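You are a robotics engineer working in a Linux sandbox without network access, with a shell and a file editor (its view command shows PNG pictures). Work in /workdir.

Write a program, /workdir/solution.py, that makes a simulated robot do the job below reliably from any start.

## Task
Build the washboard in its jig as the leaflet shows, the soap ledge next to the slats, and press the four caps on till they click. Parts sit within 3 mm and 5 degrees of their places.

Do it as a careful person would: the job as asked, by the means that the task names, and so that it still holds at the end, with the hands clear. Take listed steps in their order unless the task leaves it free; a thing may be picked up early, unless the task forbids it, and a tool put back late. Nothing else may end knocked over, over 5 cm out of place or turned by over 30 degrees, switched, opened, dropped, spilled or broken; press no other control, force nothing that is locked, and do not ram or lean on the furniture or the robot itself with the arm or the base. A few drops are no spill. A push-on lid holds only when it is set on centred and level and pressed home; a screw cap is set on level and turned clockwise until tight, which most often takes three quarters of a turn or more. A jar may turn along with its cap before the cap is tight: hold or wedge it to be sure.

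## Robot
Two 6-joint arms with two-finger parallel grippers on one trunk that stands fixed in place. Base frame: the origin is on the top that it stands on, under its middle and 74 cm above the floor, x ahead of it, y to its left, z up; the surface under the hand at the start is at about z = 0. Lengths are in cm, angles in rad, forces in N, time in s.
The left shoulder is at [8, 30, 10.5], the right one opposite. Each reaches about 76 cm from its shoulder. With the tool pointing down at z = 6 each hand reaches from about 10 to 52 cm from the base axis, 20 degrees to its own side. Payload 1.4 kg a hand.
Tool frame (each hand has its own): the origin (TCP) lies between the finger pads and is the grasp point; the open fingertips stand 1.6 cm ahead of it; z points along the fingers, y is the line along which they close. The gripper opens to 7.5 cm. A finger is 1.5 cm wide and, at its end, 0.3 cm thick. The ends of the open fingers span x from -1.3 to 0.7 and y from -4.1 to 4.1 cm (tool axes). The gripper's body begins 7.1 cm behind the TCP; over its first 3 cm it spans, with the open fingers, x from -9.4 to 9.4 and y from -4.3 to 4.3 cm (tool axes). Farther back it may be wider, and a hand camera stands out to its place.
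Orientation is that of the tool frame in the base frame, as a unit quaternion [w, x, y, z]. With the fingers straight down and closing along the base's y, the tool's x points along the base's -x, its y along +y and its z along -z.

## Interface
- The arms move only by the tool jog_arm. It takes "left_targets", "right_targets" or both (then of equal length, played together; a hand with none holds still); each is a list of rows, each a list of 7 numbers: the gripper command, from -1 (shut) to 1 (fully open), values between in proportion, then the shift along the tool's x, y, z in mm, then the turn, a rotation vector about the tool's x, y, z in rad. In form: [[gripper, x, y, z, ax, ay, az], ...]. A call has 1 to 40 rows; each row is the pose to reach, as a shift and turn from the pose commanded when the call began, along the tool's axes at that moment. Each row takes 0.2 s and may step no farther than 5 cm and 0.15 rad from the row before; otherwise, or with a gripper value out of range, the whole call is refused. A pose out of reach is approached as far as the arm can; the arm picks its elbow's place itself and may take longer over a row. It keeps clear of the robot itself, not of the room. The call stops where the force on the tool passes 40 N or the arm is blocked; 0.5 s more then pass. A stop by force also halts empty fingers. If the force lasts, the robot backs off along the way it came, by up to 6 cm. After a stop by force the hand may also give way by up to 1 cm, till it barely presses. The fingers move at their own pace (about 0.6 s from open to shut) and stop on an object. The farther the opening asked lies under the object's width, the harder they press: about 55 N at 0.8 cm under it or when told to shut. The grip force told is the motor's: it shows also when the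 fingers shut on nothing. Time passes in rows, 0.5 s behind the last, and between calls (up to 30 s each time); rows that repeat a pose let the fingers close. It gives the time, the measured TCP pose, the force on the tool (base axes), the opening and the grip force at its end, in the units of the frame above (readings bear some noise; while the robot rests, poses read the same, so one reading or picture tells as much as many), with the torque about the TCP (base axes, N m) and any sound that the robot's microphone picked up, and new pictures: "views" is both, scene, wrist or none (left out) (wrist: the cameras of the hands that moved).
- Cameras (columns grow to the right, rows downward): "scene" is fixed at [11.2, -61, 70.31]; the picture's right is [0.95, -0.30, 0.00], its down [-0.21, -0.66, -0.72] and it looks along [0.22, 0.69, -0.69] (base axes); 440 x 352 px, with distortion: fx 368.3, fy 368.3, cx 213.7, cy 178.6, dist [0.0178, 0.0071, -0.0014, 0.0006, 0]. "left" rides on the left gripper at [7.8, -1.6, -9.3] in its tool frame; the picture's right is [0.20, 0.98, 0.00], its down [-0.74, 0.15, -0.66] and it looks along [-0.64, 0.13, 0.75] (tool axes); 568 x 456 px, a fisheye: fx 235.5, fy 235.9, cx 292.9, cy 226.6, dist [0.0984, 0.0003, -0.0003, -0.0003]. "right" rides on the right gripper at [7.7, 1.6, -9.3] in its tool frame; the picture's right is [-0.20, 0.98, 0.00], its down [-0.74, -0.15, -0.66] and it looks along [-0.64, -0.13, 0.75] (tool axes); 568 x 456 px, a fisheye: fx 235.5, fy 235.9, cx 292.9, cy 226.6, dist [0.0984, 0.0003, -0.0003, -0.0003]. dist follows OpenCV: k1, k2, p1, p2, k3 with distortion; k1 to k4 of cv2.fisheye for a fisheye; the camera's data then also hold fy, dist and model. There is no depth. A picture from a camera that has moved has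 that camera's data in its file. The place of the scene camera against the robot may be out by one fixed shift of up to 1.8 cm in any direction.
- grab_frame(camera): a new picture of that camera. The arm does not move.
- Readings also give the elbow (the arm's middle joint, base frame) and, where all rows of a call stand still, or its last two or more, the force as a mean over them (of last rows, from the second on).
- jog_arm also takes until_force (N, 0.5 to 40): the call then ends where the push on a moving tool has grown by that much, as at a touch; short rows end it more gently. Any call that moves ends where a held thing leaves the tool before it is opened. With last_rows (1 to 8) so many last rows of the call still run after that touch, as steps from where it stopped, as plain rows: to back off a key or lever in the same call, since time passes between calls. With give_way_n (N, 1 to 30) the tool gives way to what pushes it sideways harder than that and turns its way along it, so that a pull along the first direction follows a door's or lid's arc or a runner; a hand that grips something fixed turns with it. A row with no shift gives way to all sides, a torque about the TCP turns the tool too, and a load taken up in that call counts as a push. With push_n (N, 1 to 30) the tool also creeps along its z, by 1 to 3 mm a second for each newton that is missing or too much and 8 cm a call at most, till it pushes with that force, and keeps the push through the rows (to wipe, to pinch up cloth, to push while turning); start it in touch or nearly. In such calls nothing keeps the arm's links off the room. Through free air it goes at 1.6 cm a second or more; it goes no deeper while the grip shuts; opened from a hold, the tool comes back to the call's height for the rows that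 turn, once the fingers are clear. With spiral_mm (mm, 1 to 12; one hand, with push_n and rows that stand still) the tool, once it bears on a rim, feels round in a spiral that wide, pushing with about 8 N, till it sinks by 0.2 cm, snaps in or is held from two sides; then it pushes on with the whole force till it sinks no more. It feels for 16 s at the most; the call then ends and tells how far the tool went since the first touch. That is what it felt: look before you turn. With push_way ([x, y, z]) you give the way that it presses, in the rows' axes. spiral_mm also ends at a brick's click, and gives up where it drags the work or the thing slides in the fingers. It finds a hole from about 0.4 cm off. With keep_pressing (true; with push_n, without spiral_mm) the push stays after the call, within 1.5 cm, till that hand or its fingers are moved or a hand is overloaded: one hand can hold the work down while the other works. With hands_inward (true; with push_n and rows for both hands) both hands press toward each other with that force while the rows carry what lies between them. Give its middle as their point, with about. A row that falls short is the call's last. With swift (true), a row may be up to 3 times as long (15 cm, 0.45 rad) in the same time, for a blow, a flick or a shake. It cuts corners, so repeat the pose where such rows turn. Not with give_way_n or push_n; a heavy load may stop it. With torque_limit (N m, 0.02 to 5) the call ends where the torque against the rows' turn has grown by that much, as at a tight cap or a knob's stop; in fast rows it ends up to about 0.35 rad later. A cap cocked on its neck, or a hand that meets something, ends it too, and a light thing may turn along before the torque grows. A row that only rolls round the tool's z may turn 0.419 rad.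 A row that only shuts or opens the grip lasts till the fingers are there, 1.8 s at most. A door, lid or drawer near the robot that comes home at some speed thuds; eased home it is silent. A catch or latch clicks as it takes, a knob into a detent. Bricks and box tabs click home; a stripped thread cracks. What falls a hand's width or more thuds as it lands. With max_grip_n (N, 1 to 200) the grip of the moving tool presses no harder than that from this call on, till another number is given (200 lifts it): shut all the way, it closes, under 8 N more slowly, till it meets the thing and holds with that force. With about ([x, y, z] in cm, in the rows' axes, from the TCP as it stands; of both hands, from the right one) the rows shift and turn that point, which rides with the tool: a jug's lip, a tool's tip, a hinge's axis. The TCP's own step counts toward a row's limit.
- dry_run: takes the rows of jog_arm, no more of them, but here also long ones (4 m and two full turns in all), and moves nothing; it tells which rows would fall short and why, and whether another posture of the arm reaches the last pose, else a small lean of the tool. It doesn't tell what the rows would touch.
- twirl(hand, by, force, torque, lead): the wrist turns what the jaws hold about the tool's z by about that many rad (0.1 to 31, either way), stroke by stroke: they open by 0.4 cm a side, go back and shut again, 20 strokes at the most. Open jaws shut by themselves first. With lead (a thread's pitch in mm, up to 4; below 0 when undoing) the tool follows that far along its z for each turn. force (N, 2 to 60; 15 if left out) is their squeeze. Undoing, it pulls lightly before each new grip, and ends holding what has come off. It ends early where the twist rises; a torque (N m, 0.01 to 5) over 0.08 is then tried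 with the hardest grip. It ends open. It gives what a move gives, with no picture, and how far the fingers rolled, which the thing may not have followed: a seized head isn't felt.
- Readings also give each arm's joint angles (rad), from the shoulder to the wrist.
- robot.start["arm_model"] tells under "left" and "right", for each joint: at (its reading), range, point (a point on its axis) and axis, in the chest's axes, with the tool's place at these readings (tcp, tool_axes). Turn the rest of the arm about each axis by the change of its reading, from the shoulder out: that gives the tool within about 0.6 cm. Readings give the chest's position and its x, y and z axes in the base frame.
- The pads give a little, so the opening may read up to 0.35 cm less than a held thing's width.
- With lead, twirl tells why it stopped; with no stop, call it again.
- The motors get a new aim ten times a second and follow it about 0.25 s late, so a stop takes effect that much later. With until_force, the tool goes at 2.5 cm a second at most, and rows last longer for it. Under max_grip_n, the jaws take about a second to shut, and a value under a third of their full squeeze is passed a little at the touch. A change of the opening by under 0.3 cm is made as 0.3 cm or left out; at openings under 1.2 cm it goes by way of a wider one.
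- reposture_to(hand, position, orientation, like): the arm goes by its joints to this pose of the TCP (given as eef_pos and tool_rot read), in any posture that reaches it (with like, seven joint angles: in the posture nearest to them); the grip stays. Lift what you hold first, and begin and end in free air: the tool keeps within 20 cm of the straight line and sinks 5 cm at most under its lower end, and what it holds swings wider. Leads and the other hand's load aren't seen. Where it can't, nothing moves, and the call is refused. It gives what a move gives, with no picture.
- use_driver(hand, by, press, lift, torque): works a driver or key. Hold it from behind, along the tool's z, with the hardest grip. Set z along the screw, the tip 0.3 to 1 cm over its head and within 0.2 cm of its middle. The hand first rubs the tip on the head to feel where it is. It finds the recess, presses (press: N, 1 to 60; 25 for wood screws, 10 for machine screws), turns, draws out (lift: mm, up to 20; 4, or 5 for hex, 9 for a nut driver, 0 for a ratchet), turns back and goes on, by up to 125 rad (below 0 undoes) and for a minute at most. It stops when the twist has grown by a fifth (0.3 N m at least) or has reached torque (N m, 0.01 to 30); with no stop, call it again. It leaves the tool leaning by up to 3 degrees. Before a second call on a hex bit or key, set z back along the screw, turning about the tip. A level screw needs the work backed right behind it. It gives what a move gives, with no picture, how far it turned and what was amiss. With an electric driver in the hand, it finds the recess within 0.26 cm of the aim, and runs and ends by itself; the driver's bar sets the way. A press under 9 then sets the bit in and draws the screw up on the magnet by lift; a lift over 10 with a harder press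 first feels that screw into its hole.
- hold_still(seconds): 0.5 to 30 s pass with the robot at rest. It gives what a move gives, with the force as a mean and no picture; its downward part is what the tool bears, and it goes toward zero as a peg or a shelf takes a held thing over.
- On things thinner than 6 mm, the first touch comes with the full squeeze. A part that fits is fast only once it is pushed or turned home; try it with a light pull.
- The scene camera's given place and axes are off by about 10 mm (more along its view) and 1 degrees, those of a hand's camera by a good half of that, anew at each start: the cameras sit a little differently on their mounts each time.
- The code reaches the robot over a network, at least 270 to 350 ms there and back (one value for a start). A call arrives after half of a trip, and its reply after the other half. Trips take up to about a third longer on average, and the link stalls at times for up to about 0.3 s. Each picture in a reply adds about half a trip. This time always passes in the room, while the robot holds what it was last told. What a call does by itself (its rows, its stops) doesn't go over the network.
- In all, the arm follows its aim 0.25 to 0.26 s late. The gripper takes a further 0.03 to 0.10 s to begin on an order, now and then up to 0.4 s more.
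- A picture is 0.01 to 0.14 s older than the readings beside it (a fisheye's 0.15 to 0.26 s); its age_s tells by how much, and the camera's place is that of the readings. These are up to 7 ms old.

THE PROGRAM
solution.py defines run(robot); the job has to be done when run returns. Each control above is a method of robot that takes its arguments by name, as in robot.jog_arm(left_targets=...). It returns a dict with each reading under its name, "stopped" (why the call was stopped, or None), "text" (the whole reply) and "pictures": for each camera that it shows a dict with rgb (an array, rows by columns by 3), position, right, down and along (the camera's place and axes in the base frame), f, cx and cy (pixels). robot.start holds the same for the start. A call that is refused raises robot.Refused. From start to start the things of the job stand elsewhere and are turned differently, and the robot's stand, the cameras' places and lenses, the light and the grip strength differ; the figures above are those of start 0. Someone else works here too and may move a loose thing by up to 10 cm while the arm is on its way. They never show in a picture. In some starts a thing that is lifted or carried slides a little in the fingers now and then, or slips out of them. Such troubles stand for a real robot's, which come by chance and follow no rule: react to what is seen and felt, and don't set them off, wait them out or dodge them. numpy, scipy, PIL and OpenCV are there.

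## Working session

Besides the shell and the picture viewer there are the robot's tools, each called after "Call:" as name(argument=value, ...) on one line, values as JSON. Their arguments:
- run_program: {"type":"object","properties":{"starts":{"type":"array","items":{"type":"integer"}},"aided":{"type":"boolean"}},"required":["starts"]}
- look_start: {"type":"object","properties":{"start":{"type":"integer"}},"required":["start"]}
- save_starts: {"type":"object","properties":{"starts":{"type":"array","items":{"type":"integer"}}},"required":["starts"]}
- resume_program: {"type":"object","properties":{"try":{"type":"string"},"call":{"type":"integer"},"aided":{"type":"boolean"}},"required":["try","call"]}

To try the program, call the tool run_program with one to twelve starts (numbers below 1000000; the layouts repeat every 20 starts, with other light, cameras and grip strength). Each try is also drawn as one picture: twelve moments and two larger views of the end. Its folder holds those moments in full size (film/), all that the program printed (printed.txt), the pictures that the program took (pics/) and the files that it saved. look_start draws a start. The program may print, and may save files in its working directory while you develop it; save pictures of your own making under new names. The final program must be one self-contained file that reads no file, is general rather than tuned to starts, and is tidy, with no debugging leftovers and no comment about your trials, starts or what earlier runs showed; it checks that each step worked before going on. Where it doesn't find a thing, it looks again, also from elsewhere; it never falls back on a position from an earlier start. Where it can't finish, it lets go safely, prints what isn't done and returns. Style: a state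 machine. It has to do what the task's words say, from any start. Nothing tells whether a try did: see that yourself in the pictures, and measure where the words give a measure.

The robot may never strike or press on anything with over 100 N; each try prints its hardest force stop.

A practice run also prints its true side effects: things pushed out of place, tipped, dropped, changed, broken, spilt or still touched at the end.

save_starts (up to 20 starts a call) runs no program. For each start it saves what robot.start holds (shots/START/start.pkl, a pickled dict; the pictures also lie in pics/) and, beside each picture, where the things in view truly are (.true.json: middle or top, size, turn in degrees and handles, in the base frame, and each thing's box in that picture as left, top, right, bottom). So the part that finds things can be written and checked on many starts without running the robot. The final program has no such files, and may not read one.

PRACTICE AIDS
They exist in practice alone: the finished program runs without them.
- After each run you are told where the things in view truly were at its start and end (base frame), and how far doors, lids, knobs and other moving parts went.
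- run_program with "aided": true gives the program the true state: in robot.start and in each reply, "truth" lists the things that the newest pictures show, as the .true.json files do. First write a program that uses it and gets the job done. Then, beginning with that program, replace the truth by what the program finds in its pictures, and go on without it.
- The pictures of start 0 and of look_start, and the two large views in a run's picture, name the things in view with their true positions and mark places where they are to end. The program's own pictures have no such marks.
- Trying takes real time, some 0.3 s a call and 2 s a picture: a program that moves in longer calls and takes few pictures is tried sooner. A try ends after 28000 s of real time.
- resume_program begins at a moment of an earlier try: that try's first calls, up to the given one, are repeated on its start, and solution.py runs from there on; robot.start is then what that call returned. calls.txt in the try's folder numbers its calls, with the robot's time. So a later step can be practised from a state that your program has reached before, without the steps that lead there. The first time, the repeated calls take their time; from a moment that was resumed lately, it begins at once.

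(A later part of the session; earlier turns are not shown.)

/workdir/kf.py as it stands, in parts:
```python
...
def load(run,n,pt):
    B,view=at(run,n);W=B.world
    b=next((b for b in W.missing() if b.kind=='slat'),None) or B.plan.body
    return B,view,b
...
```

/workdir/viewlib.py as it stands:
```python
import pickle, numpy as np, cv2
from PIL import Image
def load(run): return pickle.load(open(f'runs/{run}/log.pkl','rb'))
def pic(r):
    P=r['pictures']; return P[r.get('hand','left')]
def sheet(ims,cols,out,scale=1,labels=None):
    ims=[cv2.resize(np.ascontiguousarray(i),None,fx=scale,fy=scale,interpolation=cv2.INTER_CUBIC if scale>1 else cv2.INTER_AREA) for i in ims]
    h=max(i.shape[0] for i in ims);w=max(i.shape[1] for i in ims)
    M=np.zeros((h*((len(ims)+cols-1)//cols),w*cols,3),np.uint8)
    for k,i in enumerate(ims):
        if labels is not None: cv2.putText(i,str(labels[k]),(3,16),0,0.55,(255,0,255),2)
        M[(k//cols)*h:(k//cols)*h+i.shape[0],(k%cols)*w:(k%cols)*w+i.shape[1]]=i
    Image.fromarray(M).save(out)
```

```bash
cd /workdir; cat src/p7.py
```

```text
# ---------------------------------------------------------------- the leaflet

def leaflet_steps():
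    """The parts in the leaflet's order, each with its pose in the jig and the points where it is borne."""
    sides = (('right', -STILE_Y), ('left', STILE_Y))
    rows = [(f'the {side} stile', 'stile', pose(0, y, PLATE_TOP), []) for side, y in sides]
    across = [('the name board', 'name board', NAME_X)] + [(f'slat {n}', 'slat', x) for n, x in enumerate(SLAT_X, 1)]
    rows += [(name, kind, pose(x, 0, NOTCH_FLOOR, yaw=-np.pi / 2), [(x, y) for _, y in sides])
             for name, kind, x in across]
    rows += [(f'the {side} strip', 'strip', pose(np.mean(STUD_X), y, STILE_TOP), [(x, y) for x in STUD_X])
             for side, y in sides]
    rows += [(f'the {end} {side} cap', 'cap', pose(x, y, STRIP_TOP + CAP_HALF), [(x, y)])
             for side, y in sides[::-1] for end, x in zip(('far', 'near'), STUD_X[::-1])]
    return [SimpleNamespace(name=name, kind=kind, local=local, contacts=contacts, body=None, tries=0, misses=0)
            for name, kind, local, contacts in rows]


def facing(kind, goal, frame):
    """The goal, turned to that one of the part's equal ways round which is nearest to the frame."""
    turn, period = heading(inv(goal) @ frame), 2 * np.pi / HANDLING[kind].turns
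    return goal @ pose(yaw=turn if kind == 'cap' else period * np.round(turn / period))


def misfit(kind, frame, goal):
    """How far the corners of a part's underside lie from where the goal wants them, in the goal's axes."""
    shape = SHAPES[kind]
    corners = box(both(shape.high[0]), both(shape.high[1]), [shape.low[2]])
    return apply(inv(facing(kind, goal, frame)) @ frame, corners) - corners


def rosette(count, radius):
    """Level offsets that swing through their middle again and again, each time in another direction."""
    phase = np.arange(count) * np.pi / 4
    return radius * np.sin(phase)[:, None] * np.c_[np.cos(0.3 * phase), np.sin(0.3 * phase), 0 * phase]


# ---------------------------------------------------------------- the state machine

SWEEP = [(x, y, 11, 10) for y in (0, -16, 16, -32, 32, -48, 44) for x in (40, 22)]
AROUND = [((0, 0), (18, 9)), ((-8, 0), (14, 11)), ((8, 0), (14, 11)), ((0, -8), (16, 9)), ((0, 8), (16, 9)),
          ((0, -16), (14, 9)), ((0, 16), (14, 9))]
GRIP_SPREAD = np.array([0.07, 0.03, 0.07, 0.008, 0.015, 0.006])
RELEASE_SPREAD = np.array([0.12, 0.12, 0.2, 0.03, 0.015, 0.01])
NUDGE = np.array([0.5, 0.5, 0.2, 0.02, 0.02, 0.05])
SLIDE = np.array([0.5, 0.02, 0.4, 0.005, 0.1, 0.005])
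SEARCH_RADII = (0.2, 0.35, 0.5)
SEAT_TOLERANCE = 0.4
FULL_PRESS = 26
MISSES_PER_GRIP, MOST_TRIES = 6, 12


class Builder:
    """Each state is a method that returns the next one, or raises Trouble."""

    def __init__(self, robot):
        self.robot, self.world, self.steps = robot, World(robot), leaflet_steps()
        self.step, self.plan, self.arm, self.level = self.steps[0], None, self.world.arms[0], PLATE_TOP
        self.tour = [(arm, body) for arm, board in zip(self.world.arms, self.world.bodies[1:3])
                     for body in (self.world.jig, board)]

    def advance(self, state):
        try:
            return state()
        except (Trouble, self.robot.Refused, ValueError) as trouble:
            print(f'{self.step.name}, {state.__name__}: {trouble}')
            self.step.tries += 1
            self.arm.mishaps.append(self.arm.tool)
            if state == self.give_up:
                return None
            return self.recover if self.step.tries < MOST_TRIES + 3 else self.give_up

    def undone(self):
        return [step for step in self.steps if not step.body]

    def use(self, arm):
        """Gets the other arm out of the way."""
        for self.arm in self.world.arms:
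            place = parking(self.world, self.arm)
            if self.arm is not arm and np.linalg.norm((self.arm.tool - place)[:3, 3]) > 3:
                self.arm.opening = FULL_OPENING
                self.arm.move(*route(self.world, self.arm, place))
        self.arm = arm or self.arm

    def look(self):
        """Looks with the working arm. If the jig is gone, it is searched for at once."""
        view = self.world.look(self.arm)
        if self.world.jig.pose is None:
            search(self.world, view)
        return view

    def scan(self, arm, x, y, half_length, half_width):
        """Looks at a part of the bench, and there for whatever is missing."""
        self.use(arm)
        arm.opening = FULL_OPENING
        arm.move(*route(self.world, arm, vantage(self.world, arm, patch(x, y, half_length, half_width))))
        view = self.world.look(arm)
        search(self.world, view)
        return view

    def seat(self):
        """Where the step's part is to lie, given how the stiles lie, or for a cap the strips."""
        jig, step = self.world.jig.pose, self.step
        if jig is None:
            raise Trouble('the jig is not where it was')
        if not step.contacts:
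            return jig @ step.local
        points, shifts = np.c_[step.contacts, np.zeros(len(step.contacts))], []
        bases = [other.body for other in self.steps if other.kind == ('strip' if step.kind == 'cap' else 'stile')]
        for point in points:
            base = bases[int(point[1] > 0)]
            shifts.append(apply(inv(jig) @ base.pose @ inv(base.seat), point + (0, 0, step.local[2, 3]))[0] - point)
        span = points[-1] - points[0]
        turn = np.cross(span, shifts[-1] - shifts[0])[2] / (span @ span + 1e-9)
        return jig @ pose(*np.mean(shifts, 0)[:2]) @ step.local @ pose(yaw=turn)

    def sits(self, body):
        return np.abs(misfit(body.kind, body.place, self.seat())).max() < SEAT_TOLERANCE

    def built_in(self, body):
        """Whether the step needs no more doing. Sight doesn't tell that of a cap."""
        return body.kind != 'cap' and self.sits(body)

    def goal(self):
        """Where the part in hand is to lie."""
        plan = self.plan
        return facing(plan.body.kind, self.seat(), plan.end) if plan.purpose == 'seat' else plan.end

    def heights(self):
        """From how far over its goal the part in hand may touch, and from how far it is let go."""
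        how = HANDLING[self.plan.body.kind]
        return (how.entry, how.drop) if self.plan.purpose == 'seat' else (0.2, 0)

    def holding_at(self, height):
        """The pose of the tool that has the part in hand so high over its goal."""
        return raised(self.goal(), height) @ inv(self.plan.body.pose)

    def offset(self):
        return misfit(self.plan.body.kind, self.plan.body.place, self.goal())

    def survey(self):
        """Shows the jig to each arm, so that its errors are known against it, and then the board on its side."""
        world = self.world
        if world.jig.pose is None:
            return self.find
        if not self.tour:
            return self.choose
        arm, body = self.tour.pop(0)
        if body is not world.jig:
            self.scan(arm, *expected_place(world, body), 17, 14)
        elif not arm.errors.any():
            self.scan(arm, *body.pose[:2, 3], 17, 12)
        return self.survey

    def find(self):
        """Takes one more look for a missing thing: first about the place where it is expected, then all over."""
        world = self.world
        places = {body: [(*expected_place(world, body) + offset, *size) for offset, size in AROUND] + SWEEP
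                  for body in world.missing() if expected_place(world, body) is not None}
        body = min(places, key=lambda body: body.searches // NEAR_SEARCHES)
        if body.searches >= len(places[body]):
            print(f'No {body.kind} is to be found.')
            return self.give_up
        place = places[body][body.searches]
        for other in places:
            other.searches += places[other] == places[body]
        self.scan(world.arms[int(place[1] < -2)], *place)
        return self.survey

    def choose(self):
        """Takes up the leaflet's next step, and plans a move towards it. A part that lies on the jig goes first."""
        world = self.world
        if not self.undone():
            return self.finish
        step, self.plan = self.undone()[0], None
        self.step = step
        if step.tries >= MOST_TRIES:
            return self.give_up
        if step.local[2, 3] > self.level:
            return self.inspect
        if any(body.searches < NEAR_SEARCHES and expected_place(world, body) is not None for body in world.missing()):
            return self.find
        spare = [body for body in world.known() if body.kind == step.kind and body.seat is None]
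        on_jig = [body for body in spare if overlap(body, world.jig)]
        for body in on_jig:
            if self.built_in(body):
                return self.tick_off(body)
        self.plan = plan_step(world, on_jig or spare, raised(self.seat(), HANDLING[step.kind].drop))
        if self.plan:
            return self.examine
        if not spare:
            return self.find
        for body in on_jig or spare:
            world.lose(body)
        raise Trouble('no part can be gripped as it seems to lie')

    def inspect(self):
        """Looks over a finished layer before the next one covers it. A part that isn't there is to do again."""
        world = self.world
        view = self.scan(self.arm, *world.jig.pose[:2, 3], 17, 12)
        for step in self.steps:
            if step.local[2, 3] == self.level and not borne_out(world, view, step.body, 0.3):
                world.lose(step.body)
                step.body.seat = step.body = None
        self.level = self.step.local[2, 3]
        return self.survey

    def lies_as_planned(self, view):
        """Whether the part to be gripped is still where the plan has it. If it is gone, the view is searched."""
        world, body = self.world, self.plan.body
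        if body.pose is not None and body.match.support < CHANCE:
            world.lose(body)
        if body.pose is None:
            search(world, view)
            return False
        return np.abs(misfit(body.kind, body.pose, self.plan.origin)).max() < 1

    def examine(self):
        """Looks closely at how the part lies. The stance of a cap or a tumbled part shows only from above."""
        world, arm, body = self.world, self.plan.arm, self.plan.body
        self.use(arm)
        arm.opening, overhead = FULL_OPENING, body.kind == 'cap' or body.tumbled
        spine = apply(body.pose, np.outer([-1, 0, 1], (body.shape.high[0], 0, 0)))
        tool = vantage(world, arm, spine) if overhead else drawn_up(body.pose @ self.plan.grip, 4)
        arm.move(*route(world, arm, tool))
        body.jump = level_axes(body.pose) * NUDGE
        view = self.look()
        if body.pose is not None:
            reconsider(world, view, body)
        if self.lies_as_planned(view) and not self.built_in(body):
            return self.hover if overhead else self.reach
        self.step.tries += 1
        return self.survey

    def hover(self):
        self.arm.move(*route(self.world, self.arm, drawn_up(self.plan.body.pose @ self.plan.grip, 4)))
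        return self.reach

    def reach(self):
        """Brings the open fingers about the part, looking on the way down."""
        world, arm, body, grip = self.world, self.arm, self.plan.body, self.plan.grip
        arm.opening = roomiest_opening(world, body.pose @ grip, body)
        for height in (2, 0, 0):
            arm.move(drawn_up(body.pose @ grip, height), pace=0.3, settle=True)
            if not self.lies_as_planned(self.look()):
                raise Trouble('the part is not where it was')
            miss = np.abs(diff(arm.tool, body.pose @ grip)[:3]).max()
            if miss < 0.12:
                break
        if miss > 0.6:
            raise Trouble('the fingers do not get about the part')
        return self.grip

    def grip(self):
        """Shuts the fingers, which squares the part between them. A cap that is on its stud is never lifted."""
        arm, body = self.arm, self.plan.body
        off = diff(self.plan.grip, inv(body.pose) @ arm.tool) * (1, 0, 1, 0, 1, 0)
        on_stud = body.kind == 'cap' and self.sits(body)
        arm.grip(0)
        if not arm.holds(body):
            self.world.lose(body)
            raise Trouble('the fingers missed the part')
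        arm.heard = ''
        self.world.put(body, inv(self.plan.grip @ step(off)), GRIP_SPREAD, SLIDE, arm)
        return self.press if on_stud else self.carry

    def carry(self):
        """Lifts the part and takes it over its goal."""
        arm = self.arm
        arm.move(raised(arm.tool, 1.5), pace=0.3)
        self.look()
        arm.move(*route(self.world, arm, self.holding_at(self.heights()[0] + 1.5)), pace=0.7, settle=True)
        self.look()
        return self.align

    def align(self):
        """Brings the part to just over where it first touches."""
        for _ in range(2):
            self.arm.move(self.holding_at(self.heights()[0] + 0.45), pace=0.3, settle=True)
            self.look()
            miss = np.abs(self.offset()[:, :2]).max()
            if miss < 0.15:
                break
        if miss > 0.8 and self.plan.purpose == 'seat':
            raise Trouble('the part does not get over its seat')
        return self.lower

    def lower(self):
        """Lowers the part slowly, shaking it and moving it to and fro, which lets it find its seat."""
        arm, step = self.arm, self.step
        entry, drop = self.heights()
        seeking = np.arange(entry + 0.2, max(drop - 0.2, 0.05), -0.02)
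        shifts = np.outer(np.r_[seeking, np.linspace(seeking[-1], drop - 0.25, 5), [drop - 0.25] * 4], (0, 0, 1))
        if self.plan.purpose == 'seat':
            splay = arm.read[:3, :3] @ arm.give[:3]
            shifts[:len(seeking)] += rosette(len(seeking), SEARCH_RADII[step.misses % len(SEARCH_RADII)])
            shifts[:len(seeking), :2] += np.outer(np.clip(seeking - entry, -0.6, 0), splay[:2] / splay[2])
        rows = pose(*shifts.T) @ arm.aim(self.holding_at(0))
        arm.play(arm.shaken(rows, np.r_[[0.6] * (len(rows) - 2), 0, 0]))
        self.look()
        if self.plan.purpose != 'seat':
            return self.release
        offset = self.offset()
        down, beside = offset[:, 2].max() < drop + 0.42, np.linalg.norm(offset[:, :2].mean(0)) > CAP_RADIUS
        if step.kind == 'cap' and (SNAP in arm.heard or (down and not beside)):
            return self.press
        if step.kind != 'cap' and down:
            return self.release
        step.misses += 1
        if step.misses % MISSES_PER_GRIP == 0:
            raise Trouble('the part does not go in')
        if step.kind == 'cap':
            self.rejudge_depth(offset[:, 2].mean() - entry)
        return self.align

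    def rejudge_depth(self, excess):
        """A cap that seems to rest too high on top of its stud is farther from the camera than it seemed."""
        arm, cap = self.arm, self.plan.body
        sight = (cap.pose - arm.eye)[:3, 3]
        if abs(excess) < 0.35:
            cap.pose = pose(*0.8 * excess * sight / max(-arm.tool[2, :3] @ sight, 5)) @ cap.pose

    def press(self):
        """Presses the cap ever harder till it has clicked."""
        arm, rest, give, force = self.arm, self.arm.command, self.arm.give, 0
        while SNAP not in arm.heard and force < FULL_PRESS:
            arm.play(arm.shaken(rest @ step(np.outer(force + np.array([1, 2, 2, 2, 2, 2]), give)), np.full(6, 0.6)))
            force += 2
        arm.play(rest @ step(np.outer(np.linspace(force, -0.4, 8), give)))
        if SNAP not in arm.heard and not self.is_fast():
            raise Trouble('the cap did not click')
        return self.release

    def is_fast(self):
        """Whether the cap stays on its stud under a light pull."""
        self.arm.move(self.holding_at(1.2), pace=0.3, settle=True)
        self.look()
        fast = self.offset()[:, 2].max() < 0.5
        if fast:
            self.arm.move(self.holding_at(0), pace=0.3, settle=True)
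        return fast

    def release(self):
        """Lets go and draws the hand up. Slanted fingers first back off level, so that they don't lift the part."""
        world, arm, body = self.world, self.arm, self.plan.body
        world.put(body, self.goal() if self.heights()[1] else body.place, RELEASE_SPREAD, NUDGE)
        arm.grip(arm.width + RELEASE_GAP)
        back = pose(*(drawn_up(arm.tool, 1.8) - arm.tool)[:2, 3]) @ arm.tool
        arm.move(back, drawn_up(back, 2.5), pace=0.3)
        arm.opening = FULL_OPENING
        arm.move(raised(arm.tool, 2))
        return self.check

    def check(self):
        """Looks where the part has come to lie, and ticks off the step if that is its seat. A cap has clicked."""
        world, body = self.world, self.plan.body
        if self.plan.purpose == 'seat' and body.kind == 'cap':
            return self.tick_off(body)
        if self.plan.purpose == 'tip':
            world.lose(body)
        view = world.look(self.arm)
        search(world, view)
        if self.plan.purpose != 'seat':
            self.step.tries += 1
            return self.survey
        if body.pose is not None and not borne_out(world, view, body, NEAR_MISS):
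            world.lose(body)
        if body.pose is None or not self.sits(body):
            raise Trouble('the part does not sit')
        return self.tick_off(body)

    def tick_off(self, body):
        self.step.body, body.seat = body, facing(body.kind, self.step.local, inv(self.world.jig.pose) @ body.pose)
        return self.survey

    def recover(self):
        """Gets the hand clear after trouble. A part that is still held is laid down, to be gripped afresh."""
        world, arm, body = self.world, self.arm, self.arm.load
        if body and not arm.holds(body):
            world.lose(body)
        elif body and body.kind == 'cap' and self.plan.purpose == 'seat' and SNAP in arm.heard:
            return self.release
        if arm.elbow < ELBOW_STRAIGHT:
            arm.bend_elbow()
        if arm.load:
            self.plan.purpose, self.plan.end = 'relay', place_to_set_down(world, body, self.plan.origin)
            return self.carry
        arm.grip(max(arm.opening, arm.width + RELEASE_GAP if arm.opening == 0 else 0))
        arm.move(drawn_up(arm.tool, np.clip(WARY_HEIGHT + FINGER_TIP - arm.tool[2, 3], 0.1, 6)), pace=0.5)
        return self.survey

    def finish(self):
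        self.use(None)
        print('The washboard is built.')

    def give_up(self):
        """Tells what is left to do, lowers what the hand still holds onto what lies under it, and parks the arms."""
        print('Not done:', ', '.join(step.name for step in self.undone()))
        arm, body = self.arm, self.arm.load
        if body:
            arm.move(raised(arm.tool, (resting(self.world, body, body.place) - body.place)[2, 3]), pace=0.3)
            self.world.put(body, body.place, RELEASE_SPREAD)
            arm.grip(arm.width + RELEASE_GAP)
            arm.move(drawn_up(arm.tool, 3), pace=0.3)
        self.use(None)


def run(robot):
    builder = Builder(robot)
    state = builder.survey
    while state:
        state = builder.advance(state)
```

```bash
cd /workdir; cat lg.sh; grep -n "near right cap" runs/034_start57/printed.txt | head -30; awk 'length > 120' wb.py; python -m pyflakes wb.py 2>&1 | head
```

```text
#!/bin/bash
# lg.sh RUN from to : the looks and events between two call numbers
awk -v a=$2 -v b=$3 '/^[a-z_]+ [0-9]+/{n=$2; st=$1; next} /^   look/{n=$2; $1=substr(st,1,5)} n>=a&&n<=b{print}' /workdir/runs/$1/dev.txt | sed 's/; the commanded pose is now the measured one//; s/  */ /g; s/\[ /[/g; s/ \]/]/g; s/\([^0-9]\)0\.\([0-9]\)/\1.\2/g; s/ jig n/ j/' | cut -c1-${W:-130}
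    """How many edge samples there are, the share of them that is met, and how far that exceeds chance or a near miss."""
python3.13: No module named pyflakes
```

```bash
cd /workdir; cat x0.py; sed -n 1,140p devlib.py
```

```text
import sys;sys.path.insert(0,'/workdir')
from dev import *
def run(robot): drive(robot,Builder)
import numpy as np, pickle, os, sys
from scipy.spatial.transform import Rotation as Rot
class Dev:
    def __init__(s,robot):
        s.robot=robot; s.r=robot.start; s.log=[]
        s.C={h:Chain(robot.start['arm_model'][h],np.array(robot.start['chest position'])) for h in('left','right')}
        s.cmd={h:s.pose(h) for h in s.C}; s.g={h:1. for h in s.C}
        s.log.append(dict(robot.start,cmd=dict(s.cmd)))
    def pose(s,h): return np.array(s.r[h+'_eef_pos']),rot(s.r[h+'_tool_rot'])
    def go(s,h,p,R,g=None,views='wrist',step=30,hold=1,tag=None,**kw):
        p=np.array(p,float)
        q,e,m=s.C[h].ik(p,R)
        if e>0.01 or m.min()<0: print('UNREACHABLE',h,p,m.round(2)); return None
        if g is not None: s.g[h]=g
        p0,R0=s.cmd[h]
        d=R0.T@(p-p0)*10; w=Rot.from_matrix(R0.T@R).as_rotvec()
        n=int(max(1,np.ceil(np.linalg.norm(d)/step),np.ceil(np.linalg.norm(w)/0.12)))
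        rows=[[s.g[h],*(d*(i+1)/n),*(w*(i+1)/n)] for i in range(n)]
        rows+= [rows[-1]]*hold
        rows=[[float(v) for v in x] for x in rows]
        r=s.robot.jog_arm(**{h+'_targets':rows},views=views,**kw)
        s.r=r; s.cmd[h]=(p,R)
        pm,Rm=s.pose(h)
        ex=[l for l in r['text'].split('\n') if not l.startswith(('left_','right_','chest','t:')) and 'joints allow' not in l]
        print(len(s.log),h,p.round(2),'err',(pm-p).round(2),np.degrees(Rot.from_matrix(Rm@R.T).as_rotvec()).round(1),'F',r[h+'_contact_force'],'w',r[h+'_width'],r['stopped'] or '',ex or '')
        s.log.append(dict(r,cmd=dict(s.cmd),tag=tag,hand=h))
        return r
    def save(s): pickle.dump(s.log,open('log.pkl','wb'))
def radial(h,p,pitch,yaw=0):
    a=np.degrees(np.arctan2(p[1]-(30 if h=='left' else -30),p[0]-6))
    return Rz(a)@Ry(-pitch)@Rz(yaw-a)@DOWN
```

```bash
cd /workdir; grep -n "==\|TROUBLE\|LOSE" runs/034_start57/dev.txt | tail -14 | cut -c1-170; grep -n "^[a-z_]* [0-9]" runs/034_start57/dev.txt | tail -70 | awk '{printf "%s %s; ", $1,$2}'
```

```text
252:== the far left cap right relay at [ 27.1 -32.9   1.5  -0.   -0.  -95.2] cost 0.9 grip [ 0.   0.1  1.2  0.   0.  60. ] t 769.0
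272:== the far left cap left seat at [ 19.   -3.9   0.7  -0.1   0.2 -92.6] cost 0.9 grip [ -0.2  -0.3   1.3   0.  -16.   60. ] t 830.0
299:== the near left cap right seat at [ 38.1 -31.8   1.5  -0.   -0.1   0.7] cost 0.8 grip [ -0.1  -0.3   1.3   0.  -16.   75. ] t 936.9
321:== the far right cap right seat at [ 32.1 -32.8   1.5   0.1   0.1 148.9] cost 1.7 grip [ -0.1   0.5   1.3  -0.  -24.  -75. ] t 1020.4
342:== the near right cap right tip at [ 42.7 -37.7   0.7 179.9  -0.2   0.1] cost 3.4 grip [  -0.8    0.2   -1.  -179.8   44.8  -14.7] t 1089.2
354:   TROUBLE the near right cap, align: something is in the way
368:== the near right cap right tip at [ 43.  -37.6   0.7 180.   -0.8   0.3] cost 4.4 grip [  -0.8    0.2   -1.  -179.7   44.3  -14.5] t 1167.7
380:   TROUBLE the near right cap, align: something is in the way
394:== the near right cap right tip at [ 43.3 -37.7   0.7 179.    4.    0.4] cost 5.6 grip [  -0.9    0.2   -0.9 -180.    49.1  -14.5] t 1252.9
413:   LOSE cap [ 45.5 -37.6   2.9  80.9  73.8  -8.2] n27 s0.52
418:== the near right cap right tip at [  45.3  -37.4    1.   -11.2   90.  -100. ] cost 1.4 grip [ -1.2  -0.    0.4  -0.  -75.    0. ] t 1328.0
437:   LOSE cap [ 44.6 -33.9   1.9  -0.4  31.  -60.5] n58 s0.57
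442:== the near right cap right seat at [ 44.5 -33.8   1.5  -0.   -0.1   0.7] cost 0.5 grip [-0.1 -0.1  1.3 -0.  -8.  30. ] t 1398.7
464:   TROUBLE The washboard is built.
332:align 353; 334:lower 355; 336:press 358; 338:release 362; 339:check 365; 340:survey 365; 341:choose 365; 343:examine 365; 345:hover 367; 346:reach 369; 349:grip 373; 350:carry 374; 353:align 379; 355:recover 380; 356:carry 380; 359:align 385; 361:lower 387; 363:release 389; 364:check 392; 366:survey 393; 367:choose 393; 369:examine 393; 371:hover 396; 372:reach 398; 375:grip 402; 376:carry 403; 379:align 408; 381:recover 409; 382:carry 409; 385:align 414; 387:lower 416; 389:release 418; 390:check 421; 392:survey 422; 393:choose 422; 395:examine 422; 397:hover 425; 398:reach 427; 402:grip 433; 403:carry 434; 406:align 439; 409:lower 443; 411:release 445; 412:check 448; 416:survey 449; 417:choose 449; 419:examine 449; 421:hover 451; 422:reach 454; 426:grip 460; 427:carry 461; 430:align 465; 433:lower 469; 435:release 471; 436:check 474; 440:survey 475; 441:choose 475; 443:examine 475; 445:hover 477; 446:reach 479; 449:grip 483; 450:carry 484; 453:align 488; 455:lower 490; 457:press 493; 459:release 499; 460:check 502; 461:survey 502; 462:choose 502; 463:finish 502; 
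```

```bash
cd /workdir; sed -n 342,362p runs/034_start57/dev.txt | cut -c1-200; sed -n 394,417p runs/034_start57/dev.txt | cut -c1-200; cat jj.py | head -20; python jj.py 034_start57 374 381
```

```text
== the near right cap right tip at [ 42.7 -37.7   0.7 179.9  -0.2   0.1] cost 3.4 grip [  -0.8    0.2   -1.  -179.8   44.8  -14.7] t 1089.2
examine 365 
   look 367 r cap n37 s0.87 off [  9.06   3.21   9.86  42.42 -29.04  88.85] jig n99 s0.76
hover 367 
reach 369 cpu 155
   look 371 r cap n62 s0.72 off [ 1.39 -0.03  1.45  0.47 -0.29  0.21] jig n32 s0.55
   look 373 r cap n42 s0.67 off [ 0.1   0.05 -0.08  0.12  0.29  0.26] jig n18 s0.62
grip 373 
carry 374 
   look 376 r cap n29 s0.63 off [ -2.08   1.43  -0.31  85.94 -17.7  -16.97] G [-0.13  0.03  0.02 -0.08 -0.28 -0.  ] jig n31 s0.54
   look 379 r cap n35 s0.66 off [-1.74  0.83 -0.32 -0.23 -0.07  0.  ] G [-0.13  0.03  0.02 -0.08 -0.28 -0.  ] jig n0 s0.00
align 379 
   TROUBLE the near right cap, align: something is in the way
recover 380 
carry 380 
   look 382 r cap n36 s0.64 off [ -0.08   2.56  -3.19 -11.83 -87.08  11.43] G [-0.13  0.03  0.02 -0.08 -0.28 -0.  ] jig n0 s0.00
   look 385 r cap n29 s0.71 off [ 0.19 -0.14 -1.82  0.08 -0.09 -0.  ] G [-0.13  0.03  0.02 -0.08 -0.28 -0.  ] jig n31 s0.52
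align 385 
   look 387 r cap n29 s0.60 off [-0.02 -0.04 -0.54  0.06  0.02  0.  ] G [-0.13  0.03  0.02 -0.08 -0.28 -0.  ] jig n24 s0.69
lower 387 
   look 389 r cap n32 s0.66 off [ 0.23 -0.06  0.01  0.08  0.59  0.  ] G [-0.13  0.03  0.02 -0.08 -0.28 -0.  ] jig n18 s0.59
== the near right cap right tip at [ 43.3 -37.7   0.7 179.    4.    0.4] cost 5.6 grip [  -0.9    0.2   -0.9 -180.    49.1  -14.5] t 1252.9
examine 422 
   look 425 r cap n33 s0.85 off [   2.89    2.11    9.71  -45.52  -19.78 -144.  ] jig n0 s0.00
hover 425 
reach 427 cpu 167
   look 429 r cap n52 s0.70 off [ 1.32 -0.01  1.34  0.11 -0.76 -0.21] jig n30 s0.55
   look 431 r cap n39 s0.67 off [ 0.12 -0.03 -0.04 -0.07  0.25  0.22] jig n17 s0.67
   look 433 r cap n40 s0.64 off [ 0.02 -0.    0.11 -0.32  0.1   0.1 ] jig n17 s0.68
grip 433 
carry 434 
   look 436 r cap n25 s0.53 off [  1.7   -1.12  -0.3   19.83 116.91 115.08] G [ 0.07 -0.02  0.09 -0.02 -0.1  -0.  ] jig n30 s0.58
   look 439 r cap n30 s0.63 off [-1.56  0.72 -0.17  0.21  0.05  0.  ] G [ 0.07 -0.02  0.09 -0.02 -0.1  -0.  ] jig n0 s0.00
align 439 
   look 441 r cap n30 s0.60 off [-1.41  0.86 -0.29 -0.45  0.27 -0.  ] G [ 0.07 -0.02  0.09 -0.02 -0.1  -0.  ] jig n0 s0.00
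   look 443 r cap n30 s0.61 off [-1.37  0.89 -0.31 -0.44  0.34 -0.  ] G [ 0.07 -0.02  0.09 -0.02 -0.1  -0.  ] jig n0 s0.00
lower 443 
   look 445 r cap n27 s0.52 off [-1.44  0.94 -0.36 -0.68 -0.25  0.  ] G [ 0.07 -0.02  0.09 -0.02 -0.1  -0.  ] jig n0 s0.00
release 445 
check 448 
   LOSE cap [ 45.5 -37.6   2.9  80.9  73.8  -8.2] n27 s0.52
   look 449 r 
   found cap [  45.3  -37.4    1.   -11.2   90.  -100. ] n27 s0.71
survey 449 
choose 449 cpu 172
import pickle,sys
from dv import *
run,a,b=sys.argv[1],int(sys.argv[2]),int(sys.argv[3]);L=pickle.load(open(f'runs/{run}/log.pkl','rb'))
for n in range(a,b+1):
    nm,kw,r=L[n]
    if nm!='jog_arm': continue
    h='right' if 'right_targets' in kw else 'left';w,x,y,z=r[h+'_tool_rot'];T=framed(r[h+'_eef_pos'],Rotation.from_quat([x,y,z,w]))
    print(n,h[0],len(kw[h+'_targets']),show(T@inv(DOWN)).round(1),np.round(r[h+'_joint angles'],2),(r['stopped'] or '')[:40], 'SHORT' if 'short' in r['text'] or 'reach' in r['text'] else '')
print(np.round(L[0][2]['arm_model'][h]['range'],2).tolist())
374 r 3 [ 42.7 -38.2   1.8  -7.4 -44.8  18.5] [-0.31  0.07  0.    2.36 -0.03  1.26 -0.46]  
375 r 6 [ 42.6 -38.2   3.   -7.  -44.5  18.3] [-0.31  0.04  0.    2.34  0.03  1.26 -0.46]  
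377 r 28 [ 45.4 -36.7   8.8  -2.1  27.4  75.9] [ 0.11  0.64  0.    1.27  1.36  2.03 -1.19]  
378 r 22 [ 46.3 -36.2   5.2  -2.2  46.4  91.6] [ 0.22  0.67  0.    1.57  1.05  2.37 -1.33]  
380 r 16 [ 46.4 -36.2   5.1  -3.2  46.5  91.2] [ 0.22  0.66  0.    1.58  1.02  2.38 -1.34]  
381 r 8 [ 46.2 -36.2   5.9  -1.7  46.9  92.2] [ 0.22  0.66  0.    1.57  1.07  2.38 -1.34]  
[[-2.58, 3.02], [-1.54, 2.06], [0.0, 0.0], [0.03, 3.05], [-1.54, 1.54], [0.03, 3.11], [-2.06, 2.06]]
```

```bash
cd /workdir; ls runs/034_start57 runs/034_start57/film; ls runs/034_start57/pics | tail -50 | tr '\n' ' '; cat ov.py | head -30
```

```text
runs/034_start57:
calls.txt
ck
dev.txt
film
film.png
log.pkl
ov
pics
printed.txt
solution.py

runs/034_start57/film:
00_0s.png
01_44s.png
02_89s.png
03_173s.png
04_250s.png
05_354s.png
06_497s.png
07_696s.png
08_915s.png
09_1134s.png
10_1328s.png
11_1481s.png
486_right.json 486_right.png 488_right.json 488_right.png 491_right.json 491_right.png 494_right.json 494_right.png 496_right.json 496_right.png 498_right.json 498_right.png 500_right.json 500_right.png 505_right.json 505_right.png 507_right.json 507_right.png 512_right.json 512_right.png 514_right.json 514_right.png 516_right.json 516_right.png 519_right.json 519_right.png 521_right.json 521_right.png 523_right.json 523_right.png 525_right.json 525_right.png 527_right.json 527_right.png 532_right.json 532_right.png 534_right.json 534_right.png 538_right.json 538_right.png 540_right.json 540_right.png 543_right.json 543_right.png 545_right.json 545_right.png 547_right.json 547_right.png 550_right.json 550_right.png import sys,glob
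from viewlib import *
run='runs/'+sys.argv[1]
ns=[a for a in sys.argv[2:] if a[0]!='s']
ims=[np.array(Image.open(f'{run}/ov/{int(n):03d}.jpg')) for n in ns]
sheet(ims,2 if len(ims)<=4 else 3,'v/a.png',1 if len(ims)<=4 else 0.7,labels=ns)
```

```bash
cd /workdir; python ov.py 034_start57 367 379 441 449; grep -n "" runs/034_start57/calls.txt | sed -n 375,383p | cut -c1-200
```

```text
375:375 1116.3 s jog_arm
376:376 1116.7 s grab_frame
377:377 1123.7 s jog_arm
378:378 1128.9 s jog_arm
379:379 1129.2 s grab_frame
380:380 1133.5 s jog_arm
381:381 1136.3 s jog_arm
382:382 1136.7 s grab_frame
383:383 1143.4 s jog_arm
```

View /workdir/v/a.png

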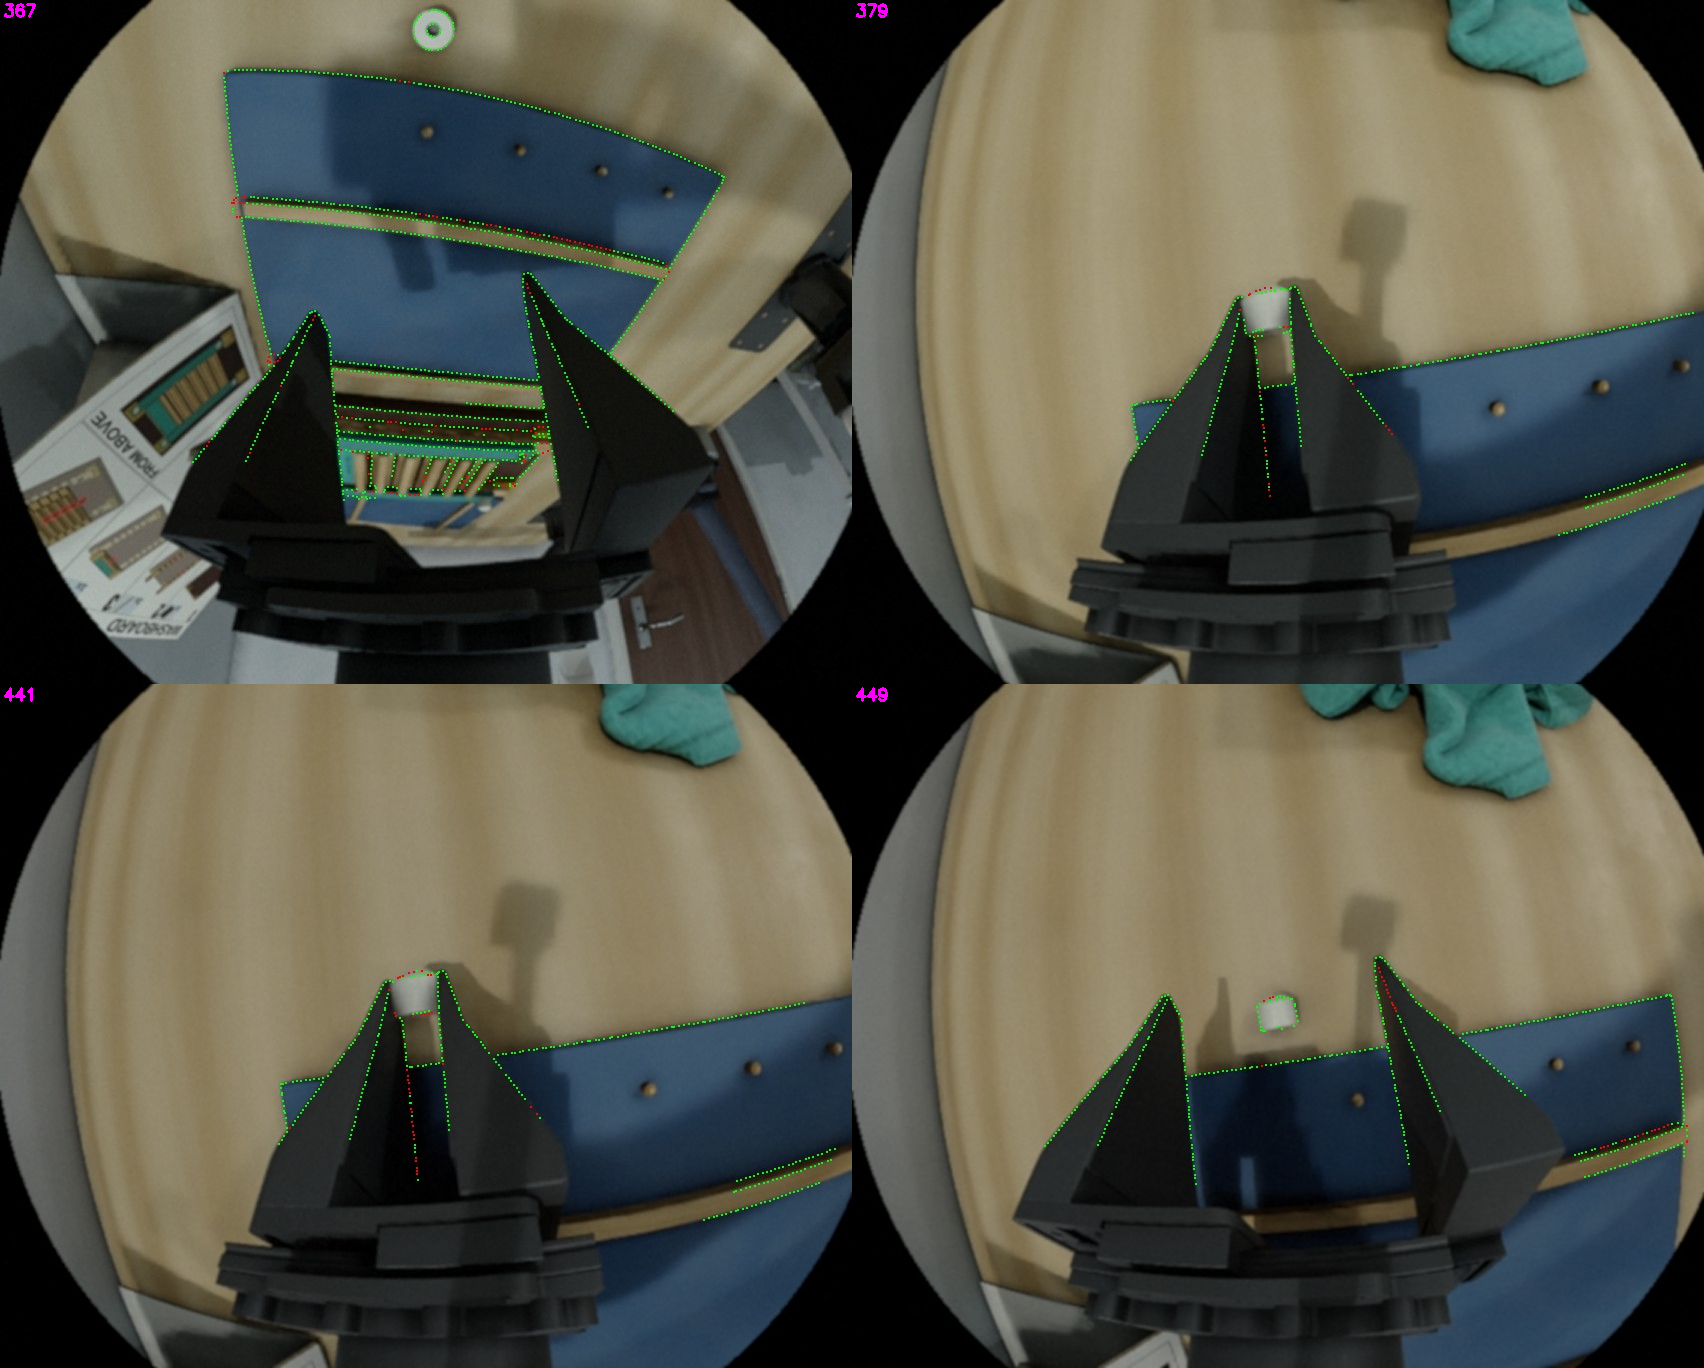

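View /workdir/runs/034_start57/film/09_1134s.png

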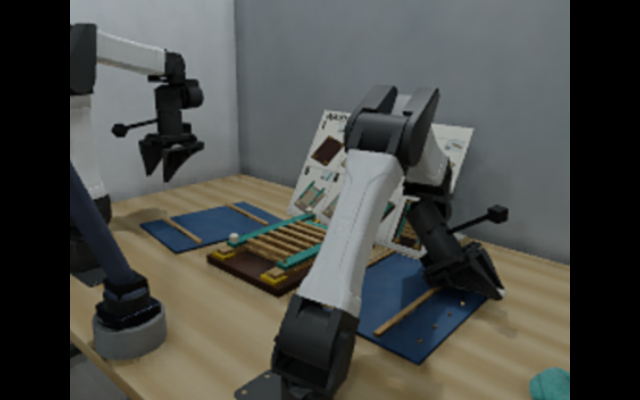

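```bash
cd /workdir; cat > q2.py <<'E'
import pickle,sys
from dv import *
run=sys.argv[1];L=pickle.load(open(f'runs/{run}/log.pkl','rb'))
for n in map(int,sys.argv[2:]):
    nm,kw,r=L[n]
    if nm!='jog_arm': continue
    h='right' if 'right_targets' in kw else 'left'
    print(n,r[h+'_eef_pos'],r[h+'_contact_force'],r[h+'_wrist_torque'],r[h+'_joint angles'],r[h+'_elbow'],np.round(kw[h+'_targets'][-1],2))
    print('   ',[l for l in r['text'].split('\n') if not l.startswith(('left_','right_','chest','t:'))])
E
python q2.py 034_start57 375 377 378 380 381 437 438 440 442 444
```

```text
375 [42.56, -38.17, 2.95] [-0.4, -0.3, -2.2] [-0.02, -0.02, -0.04] [-0.307, 0.04, 0.0, 2.339, 0.03, 1.257, -0.457] [8.9, -30.9, 36.9] [ -1.   -11.12  -1.22 -10.09   0.    -0.     0.  ]
    ["right joints allow a turn about the tool's z of: [2.618, -1.571]"]
377 [45.4, -36.73, 8.83] [-7.8, -2.2, -1.8] [0.07, -0.01, 0.06] [0.112, 0.644, 0.0, 1.274, 1.365, 2.032, -1.19] [23.81, -27.98, 31.6] [ -1.   -59.09   3.26 -18.15  -0.23   1.06  -1.15]
    ["right joints allow a turn about the tool's z of: [3.316, -0.698]"]
378 [46.29, -36.15, 5.15] [2.4, 1.6, 1.3] [0.23, 0.15, -0.06] [0.223, 0.67, 0.0, 1.569, 1.052, 2.372, -1.328] [24.0, -25.91, 31.19] [ -1.   -23.45  -4.95  32.2    0.16   0.32  -0.23]
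    ["right joints allow a turn about the tool's z of: [3.491, -0.698]"]
380 [46.38, -36.17, 5.09] [1.6, 1.2, 5.0] [0.65, 0.17, -0.08] [0.223, 0.661, 0.0, 1.585, 1.025, 2.375, -1.337] [23.78, -25.99, 31.31] [-1.   -7.99  1.61  8.3  -0.   -0.   -0.  ]
    ["right joints allow a turn about the tool's z of: [3.491, -0.698]"]
381 [46.21, -36.22, 5.88] [0.4, 0.2, -1.1] [0.0, -0.07, 0.0] [0.223, 0.656, 0.0, 1.566, 1.072, 2.377, -1.335] [23.6, -26.0, 31.41] [ -1.    18.92  -3.82 -19.7    0.02   0.     0.01]
    ["right joints allow a turn about the tool's z of: [3.491, -0.698]"]
437 [45.35, -36.66, 8.98] [2.2, 0.7, 0.2] [0.04, 0.05, -0.03] [0.113, 0.639, 0.0, 1.279, 1.363, 2.032, -1.189] [23.61, -28.0, 31.69] [ -1.   -58.42   4.54 -19.65  -0.24   1.07  -1.14]
    ["right joints allow a turn about the tool's z of: [3.316, -0.698]"]
438 [46.26, -36.13, 5.13] [2.0, 1.5, 0.2] [0.07, 0.09, -0.02] [0.223, 0.675, 0.0, 1.562, 1.061, 2.37, -1.321] [23.99, -25.88, 31.1] [ -1.   -23.39  -4.26  31.6    0.15   0.32  -0.23]
    ["right joints allow a turn about the tool's z of: [3.491, -0.698]"]
440 [46.4, -36.04, 5.0] [-1.9, -0.3, 2.7] [0.36, 0.02, -0.02] [0.225, 0.67, 0.0, 1.576, 1.037, 2.374, -1.333] [23.89, -25.9, 31.19] [-1.   -7.15  1.31  7.26 -0.   -0.   -0.01]
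    ["right joints allow a turn about the tool's z of: [3.491, -0.698]"]
442 [46.41, -36.03, 4.93] [2.0, 2.2, 6.9] [0.79, 0.34, -0.17] [0.225, 0.67, 0.0, 1.578, 1.031, 2.372, -1.333] [23.89, -25.9, 31.19] [-1.   -2.45  2.1   4.43 -0.01 -0.   -0.  ]
    ["right joints allow a turn about the tool's z of: [3.491, -0.698]"]
444 [46.43, -35.95, 4.97] [2.0, 1.9, 11.4] [1.26, 0.34, -0.14] [0.23, 0.67, 0.0, 1.581, 1.026, 2.384, -1.328] [23.89, -25.81, 31.21] [-1.   -8.77  1.95  7.52 -0.    0.   -0.  ]
    ["right joints allow a turn about the tool's z of: [3.491, -0.698]"]
```

```bash
cd /workdir; sed -n 1,80p dev.py | cut -c1-190; cat x4.py | head -30; cat dv.py | head
```

```text
"""dev harness: recorder, checkpoints, truth-init, overlays"""
import sys,os,pickle,time,json,traceback
sys.path.insert(0,'/workdir')
import wb
from wb import *
from dv import true_pose,KIND,overlay,show,init_truth
from PIL import Image
class Rec:
    def __init__(s,robot,n=0): s._r=robot;s.start=robot.start;s.Refused=robot.Refused;s.n=n;s.log=[('start',{},robot.start)];s.truth=robot.start.get('truth',[]);s.t=0
    def __getattr__(s,name):
        if name.startswith('_'): raise AttributeError(name)
        def call(**kw):
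            r=getattr(s._r,name)(**kw);s.n+=1;s.log.append((name,kw,r));s.t=r.get('t',s.t)
            if r.get('truth'): s.truth=r['truth']
            if name!='grab_frame' and (r.get('stopped') or r.get('heard')): say('   !!',s.n,r.get('stopped'),r.get('heard'))
            return r
        return call
    def __reduce__(s): return (int,())
LOG=open('dev.txt','a') if os.path.basename(os.getcwd())!='workdir' else sys.stdout
def say(*a): print(*a,file=LOG,flush=True)
CUR=SimpleNamespace(B=None,R=None,state='')
_look=World.look
def look(W,arm):
    t=time.time();v=_look(W,arm);B=CUR.B;s=''
    if B and B.plan and B.plan.body.pose is not None:
        b=B.plan.body;m=b.match
        s='%s n%d s%.2f'%(b.kind,m.size,m.support) if m else ''
        if CUR.state in('reach','examine'): s+=' off '+str((diff(arm.tool,b.pose@B.plan.grip)*[1,1,1,57,57,57]).round(2))
        else:
            try: g=facing(b.kind,B.goal(),b.place);s+=' off '+str((diff(g,b.place)*[1,1,1,57,57,57]).round(2))
            except Exception as e: s+=' ?'
            if b.holder: s+=' G '+str((diff(inv(B.plan.grip),b.pose)*[1,1,1,57,57,57]).round(2))
        j=W.jig.match;s+=' jig n%d s%.2f'%(j.size,j.support) if j else ''
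    say('   look',CUR.R.n,arm.name[0],s)
    for o in W.known():
        if (o.seat is not None or o is W.jig) and o.match is not None and o.match.support<(.5 if o is W.jig else .3) and o.match.size>max(12,.5*full_size(v,o)): say('   WEAK',o.kind,'n%d s%.
    os.makedirs('ov',exist_ok=True)
    Image.fromarray(overlay(W,v,1.5)).save('ov/%03d.jpg'%CUR.R.n,quality=90)
    return v
World.look=look
def layout_truth(start):
    import t7
    return t7.layout(start%20)
_adopt=wb.adopt
def adopt(W,view,b,fit):
    was=b.pose is not None;_adopt(W,view,b,fit)
    say('   %s'%('RECONSIDER' if was else 'found'),b.kind,show(b.pose).round(1),'n%d s%.2f'%(fit.news.size,fit.news.support))
    Image.fromarray(overlay(W,view,1.5)).save('ov/%03d.jpg'%CUR.R.n,quality=90)
wb.adopt=adopt
_lose=World.lose
def lose(W,b):
    say('   LOSE',b.kind,show(b.place).round(1),'n%d s%.2f'%(b.match.size,b.match.support));_lose(W,b)
World.lose=lose
def _print(*a):
    say('   TROUBLE',*a)
    if sys.exc_info()[0] and issubclass(sys.exc_info()[0],ValueError): say(traceback.format_exc())
wb.print=_print
def drive(robot,cls,resume=None,first='survey',stop=None,truth=False):
    if resume:
        run,n=resume;name,d=pickle.load(open(f'/workdir/runs/{run}/ck/{n}.pkl','rb'))
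        R=Rec(robot,n);B=cls.__new__(cls);B.__dict__.update(d)
        for a in B.world.arms: a.robot=R;a.__dict__.setdefault('mishaps',[]);a.chain.limits[2]=ELBOW_BEND;a.take(robot.start)
        if B.plan and B.plan.body.pose is not None: B.plan.__dict__.setdefault('origin',B.plan.body.place)
        for old,new in zip(B.steps,leaflet_steps()): old.local,old.contacts=new.local,new.contacts
        if 'robot' in d: B.robot=R
        B.__dict__.setdefault('tour',[]);B.__dict__.setdefault('level',B.step.local[2,3])
        for st in B.steps: st.__dict__.setdefault('misses',0)
        for b in B.world.bodies:
            b.shape=SHAPES[b.kind];b.__dict__.setdefault('handled',bool(b.holder))
            if not hasattr(b,'seat'):
                st=[s for s in B.steps if s.body is b];b.checked=False
                b.seat=facing(b.kind,st[0].local,inv(B.world.jig.pose)@b.pose) if st else None
                b.jump=None if b.jump is None else np.diag(b.jump)
        state=getattr(B,first if first!='survey' else name)
    else:
        R=Rec(robot);B=cls(R);state=getattr(B,first)
        if truth:
            here=os.getcwd();st=int(here.split('start')[-1].split('_')[0]);os.chdir('/workdir');TR=layout_truth(st);os.chdir(here)
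            init_truth(B.world,TR,(.1,.1,.03,.002,.002,.01))
    CUR.B,CUR.R=B,R;os.makedirs('ck',exist_ok=True)
import sys;sys.path.insert(0,'/workdir')
from wb import *
import pickle
def run(robot):
    W=World(robot);rng=np.random.default_rng(0);out=[]
    for arm,sg in zip(W.arms,(1,-1)):
        n=3000
        P=pose(rng.uniform(11,27,n),sg*rng.uniform(-14,46,n),rng.uniform(2,14,n),yaw=rng.uniform(-180,180,n)*DEG)@pose(pitch=-rng.uniform(-20,30,n)*DEG)@DOWN
        ok=arm.chain.solve(P)[1]>0.1
        for T in P[ok][:450 if sg>0 else 200]:
            ref=arm.read
            via=pose(30,sg*30,14,yaw=heading(T)/2)@DOWN
            rows=[[0.,*(diff(ref,F)*(10,10,10,1,1,1)).tolist()] for F in (via,T)]
            try: r=robot.dry_run(**{arm.name+'_targets':rows})
            except robot.Refused as e: r={'text':'REFUSED '+str(e)}
            out.append((arm.name,T,r['text']))
    pickle.dump(out,open('dry.pkl','wb'))
import pickle,time,json,sys
from viewlib import *
import wb
from wb import *
np.set_printoptions(suppress=True,precision=2,linewidth=200)
KIND={'notched stile':'stile','cover strip':'strip','ribbed slat':'slat','name board':'name board','stud cap':'cap','washboard jig':'jig','stile board':'stile board','slat board':'slat board'}
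def true_pose(t):
    k=KIND[t['name']];x,y,z=t['centre']
    z={'cap':z,'slat':z-.8,'name board':z-.8,'stile':z-1.68,'strip':z-.48}.get(k,0)
    return k,pose(x,y,z,yaw=np.radians(t['yaw']+(0 if k in('slat','name board') else 90)))
```

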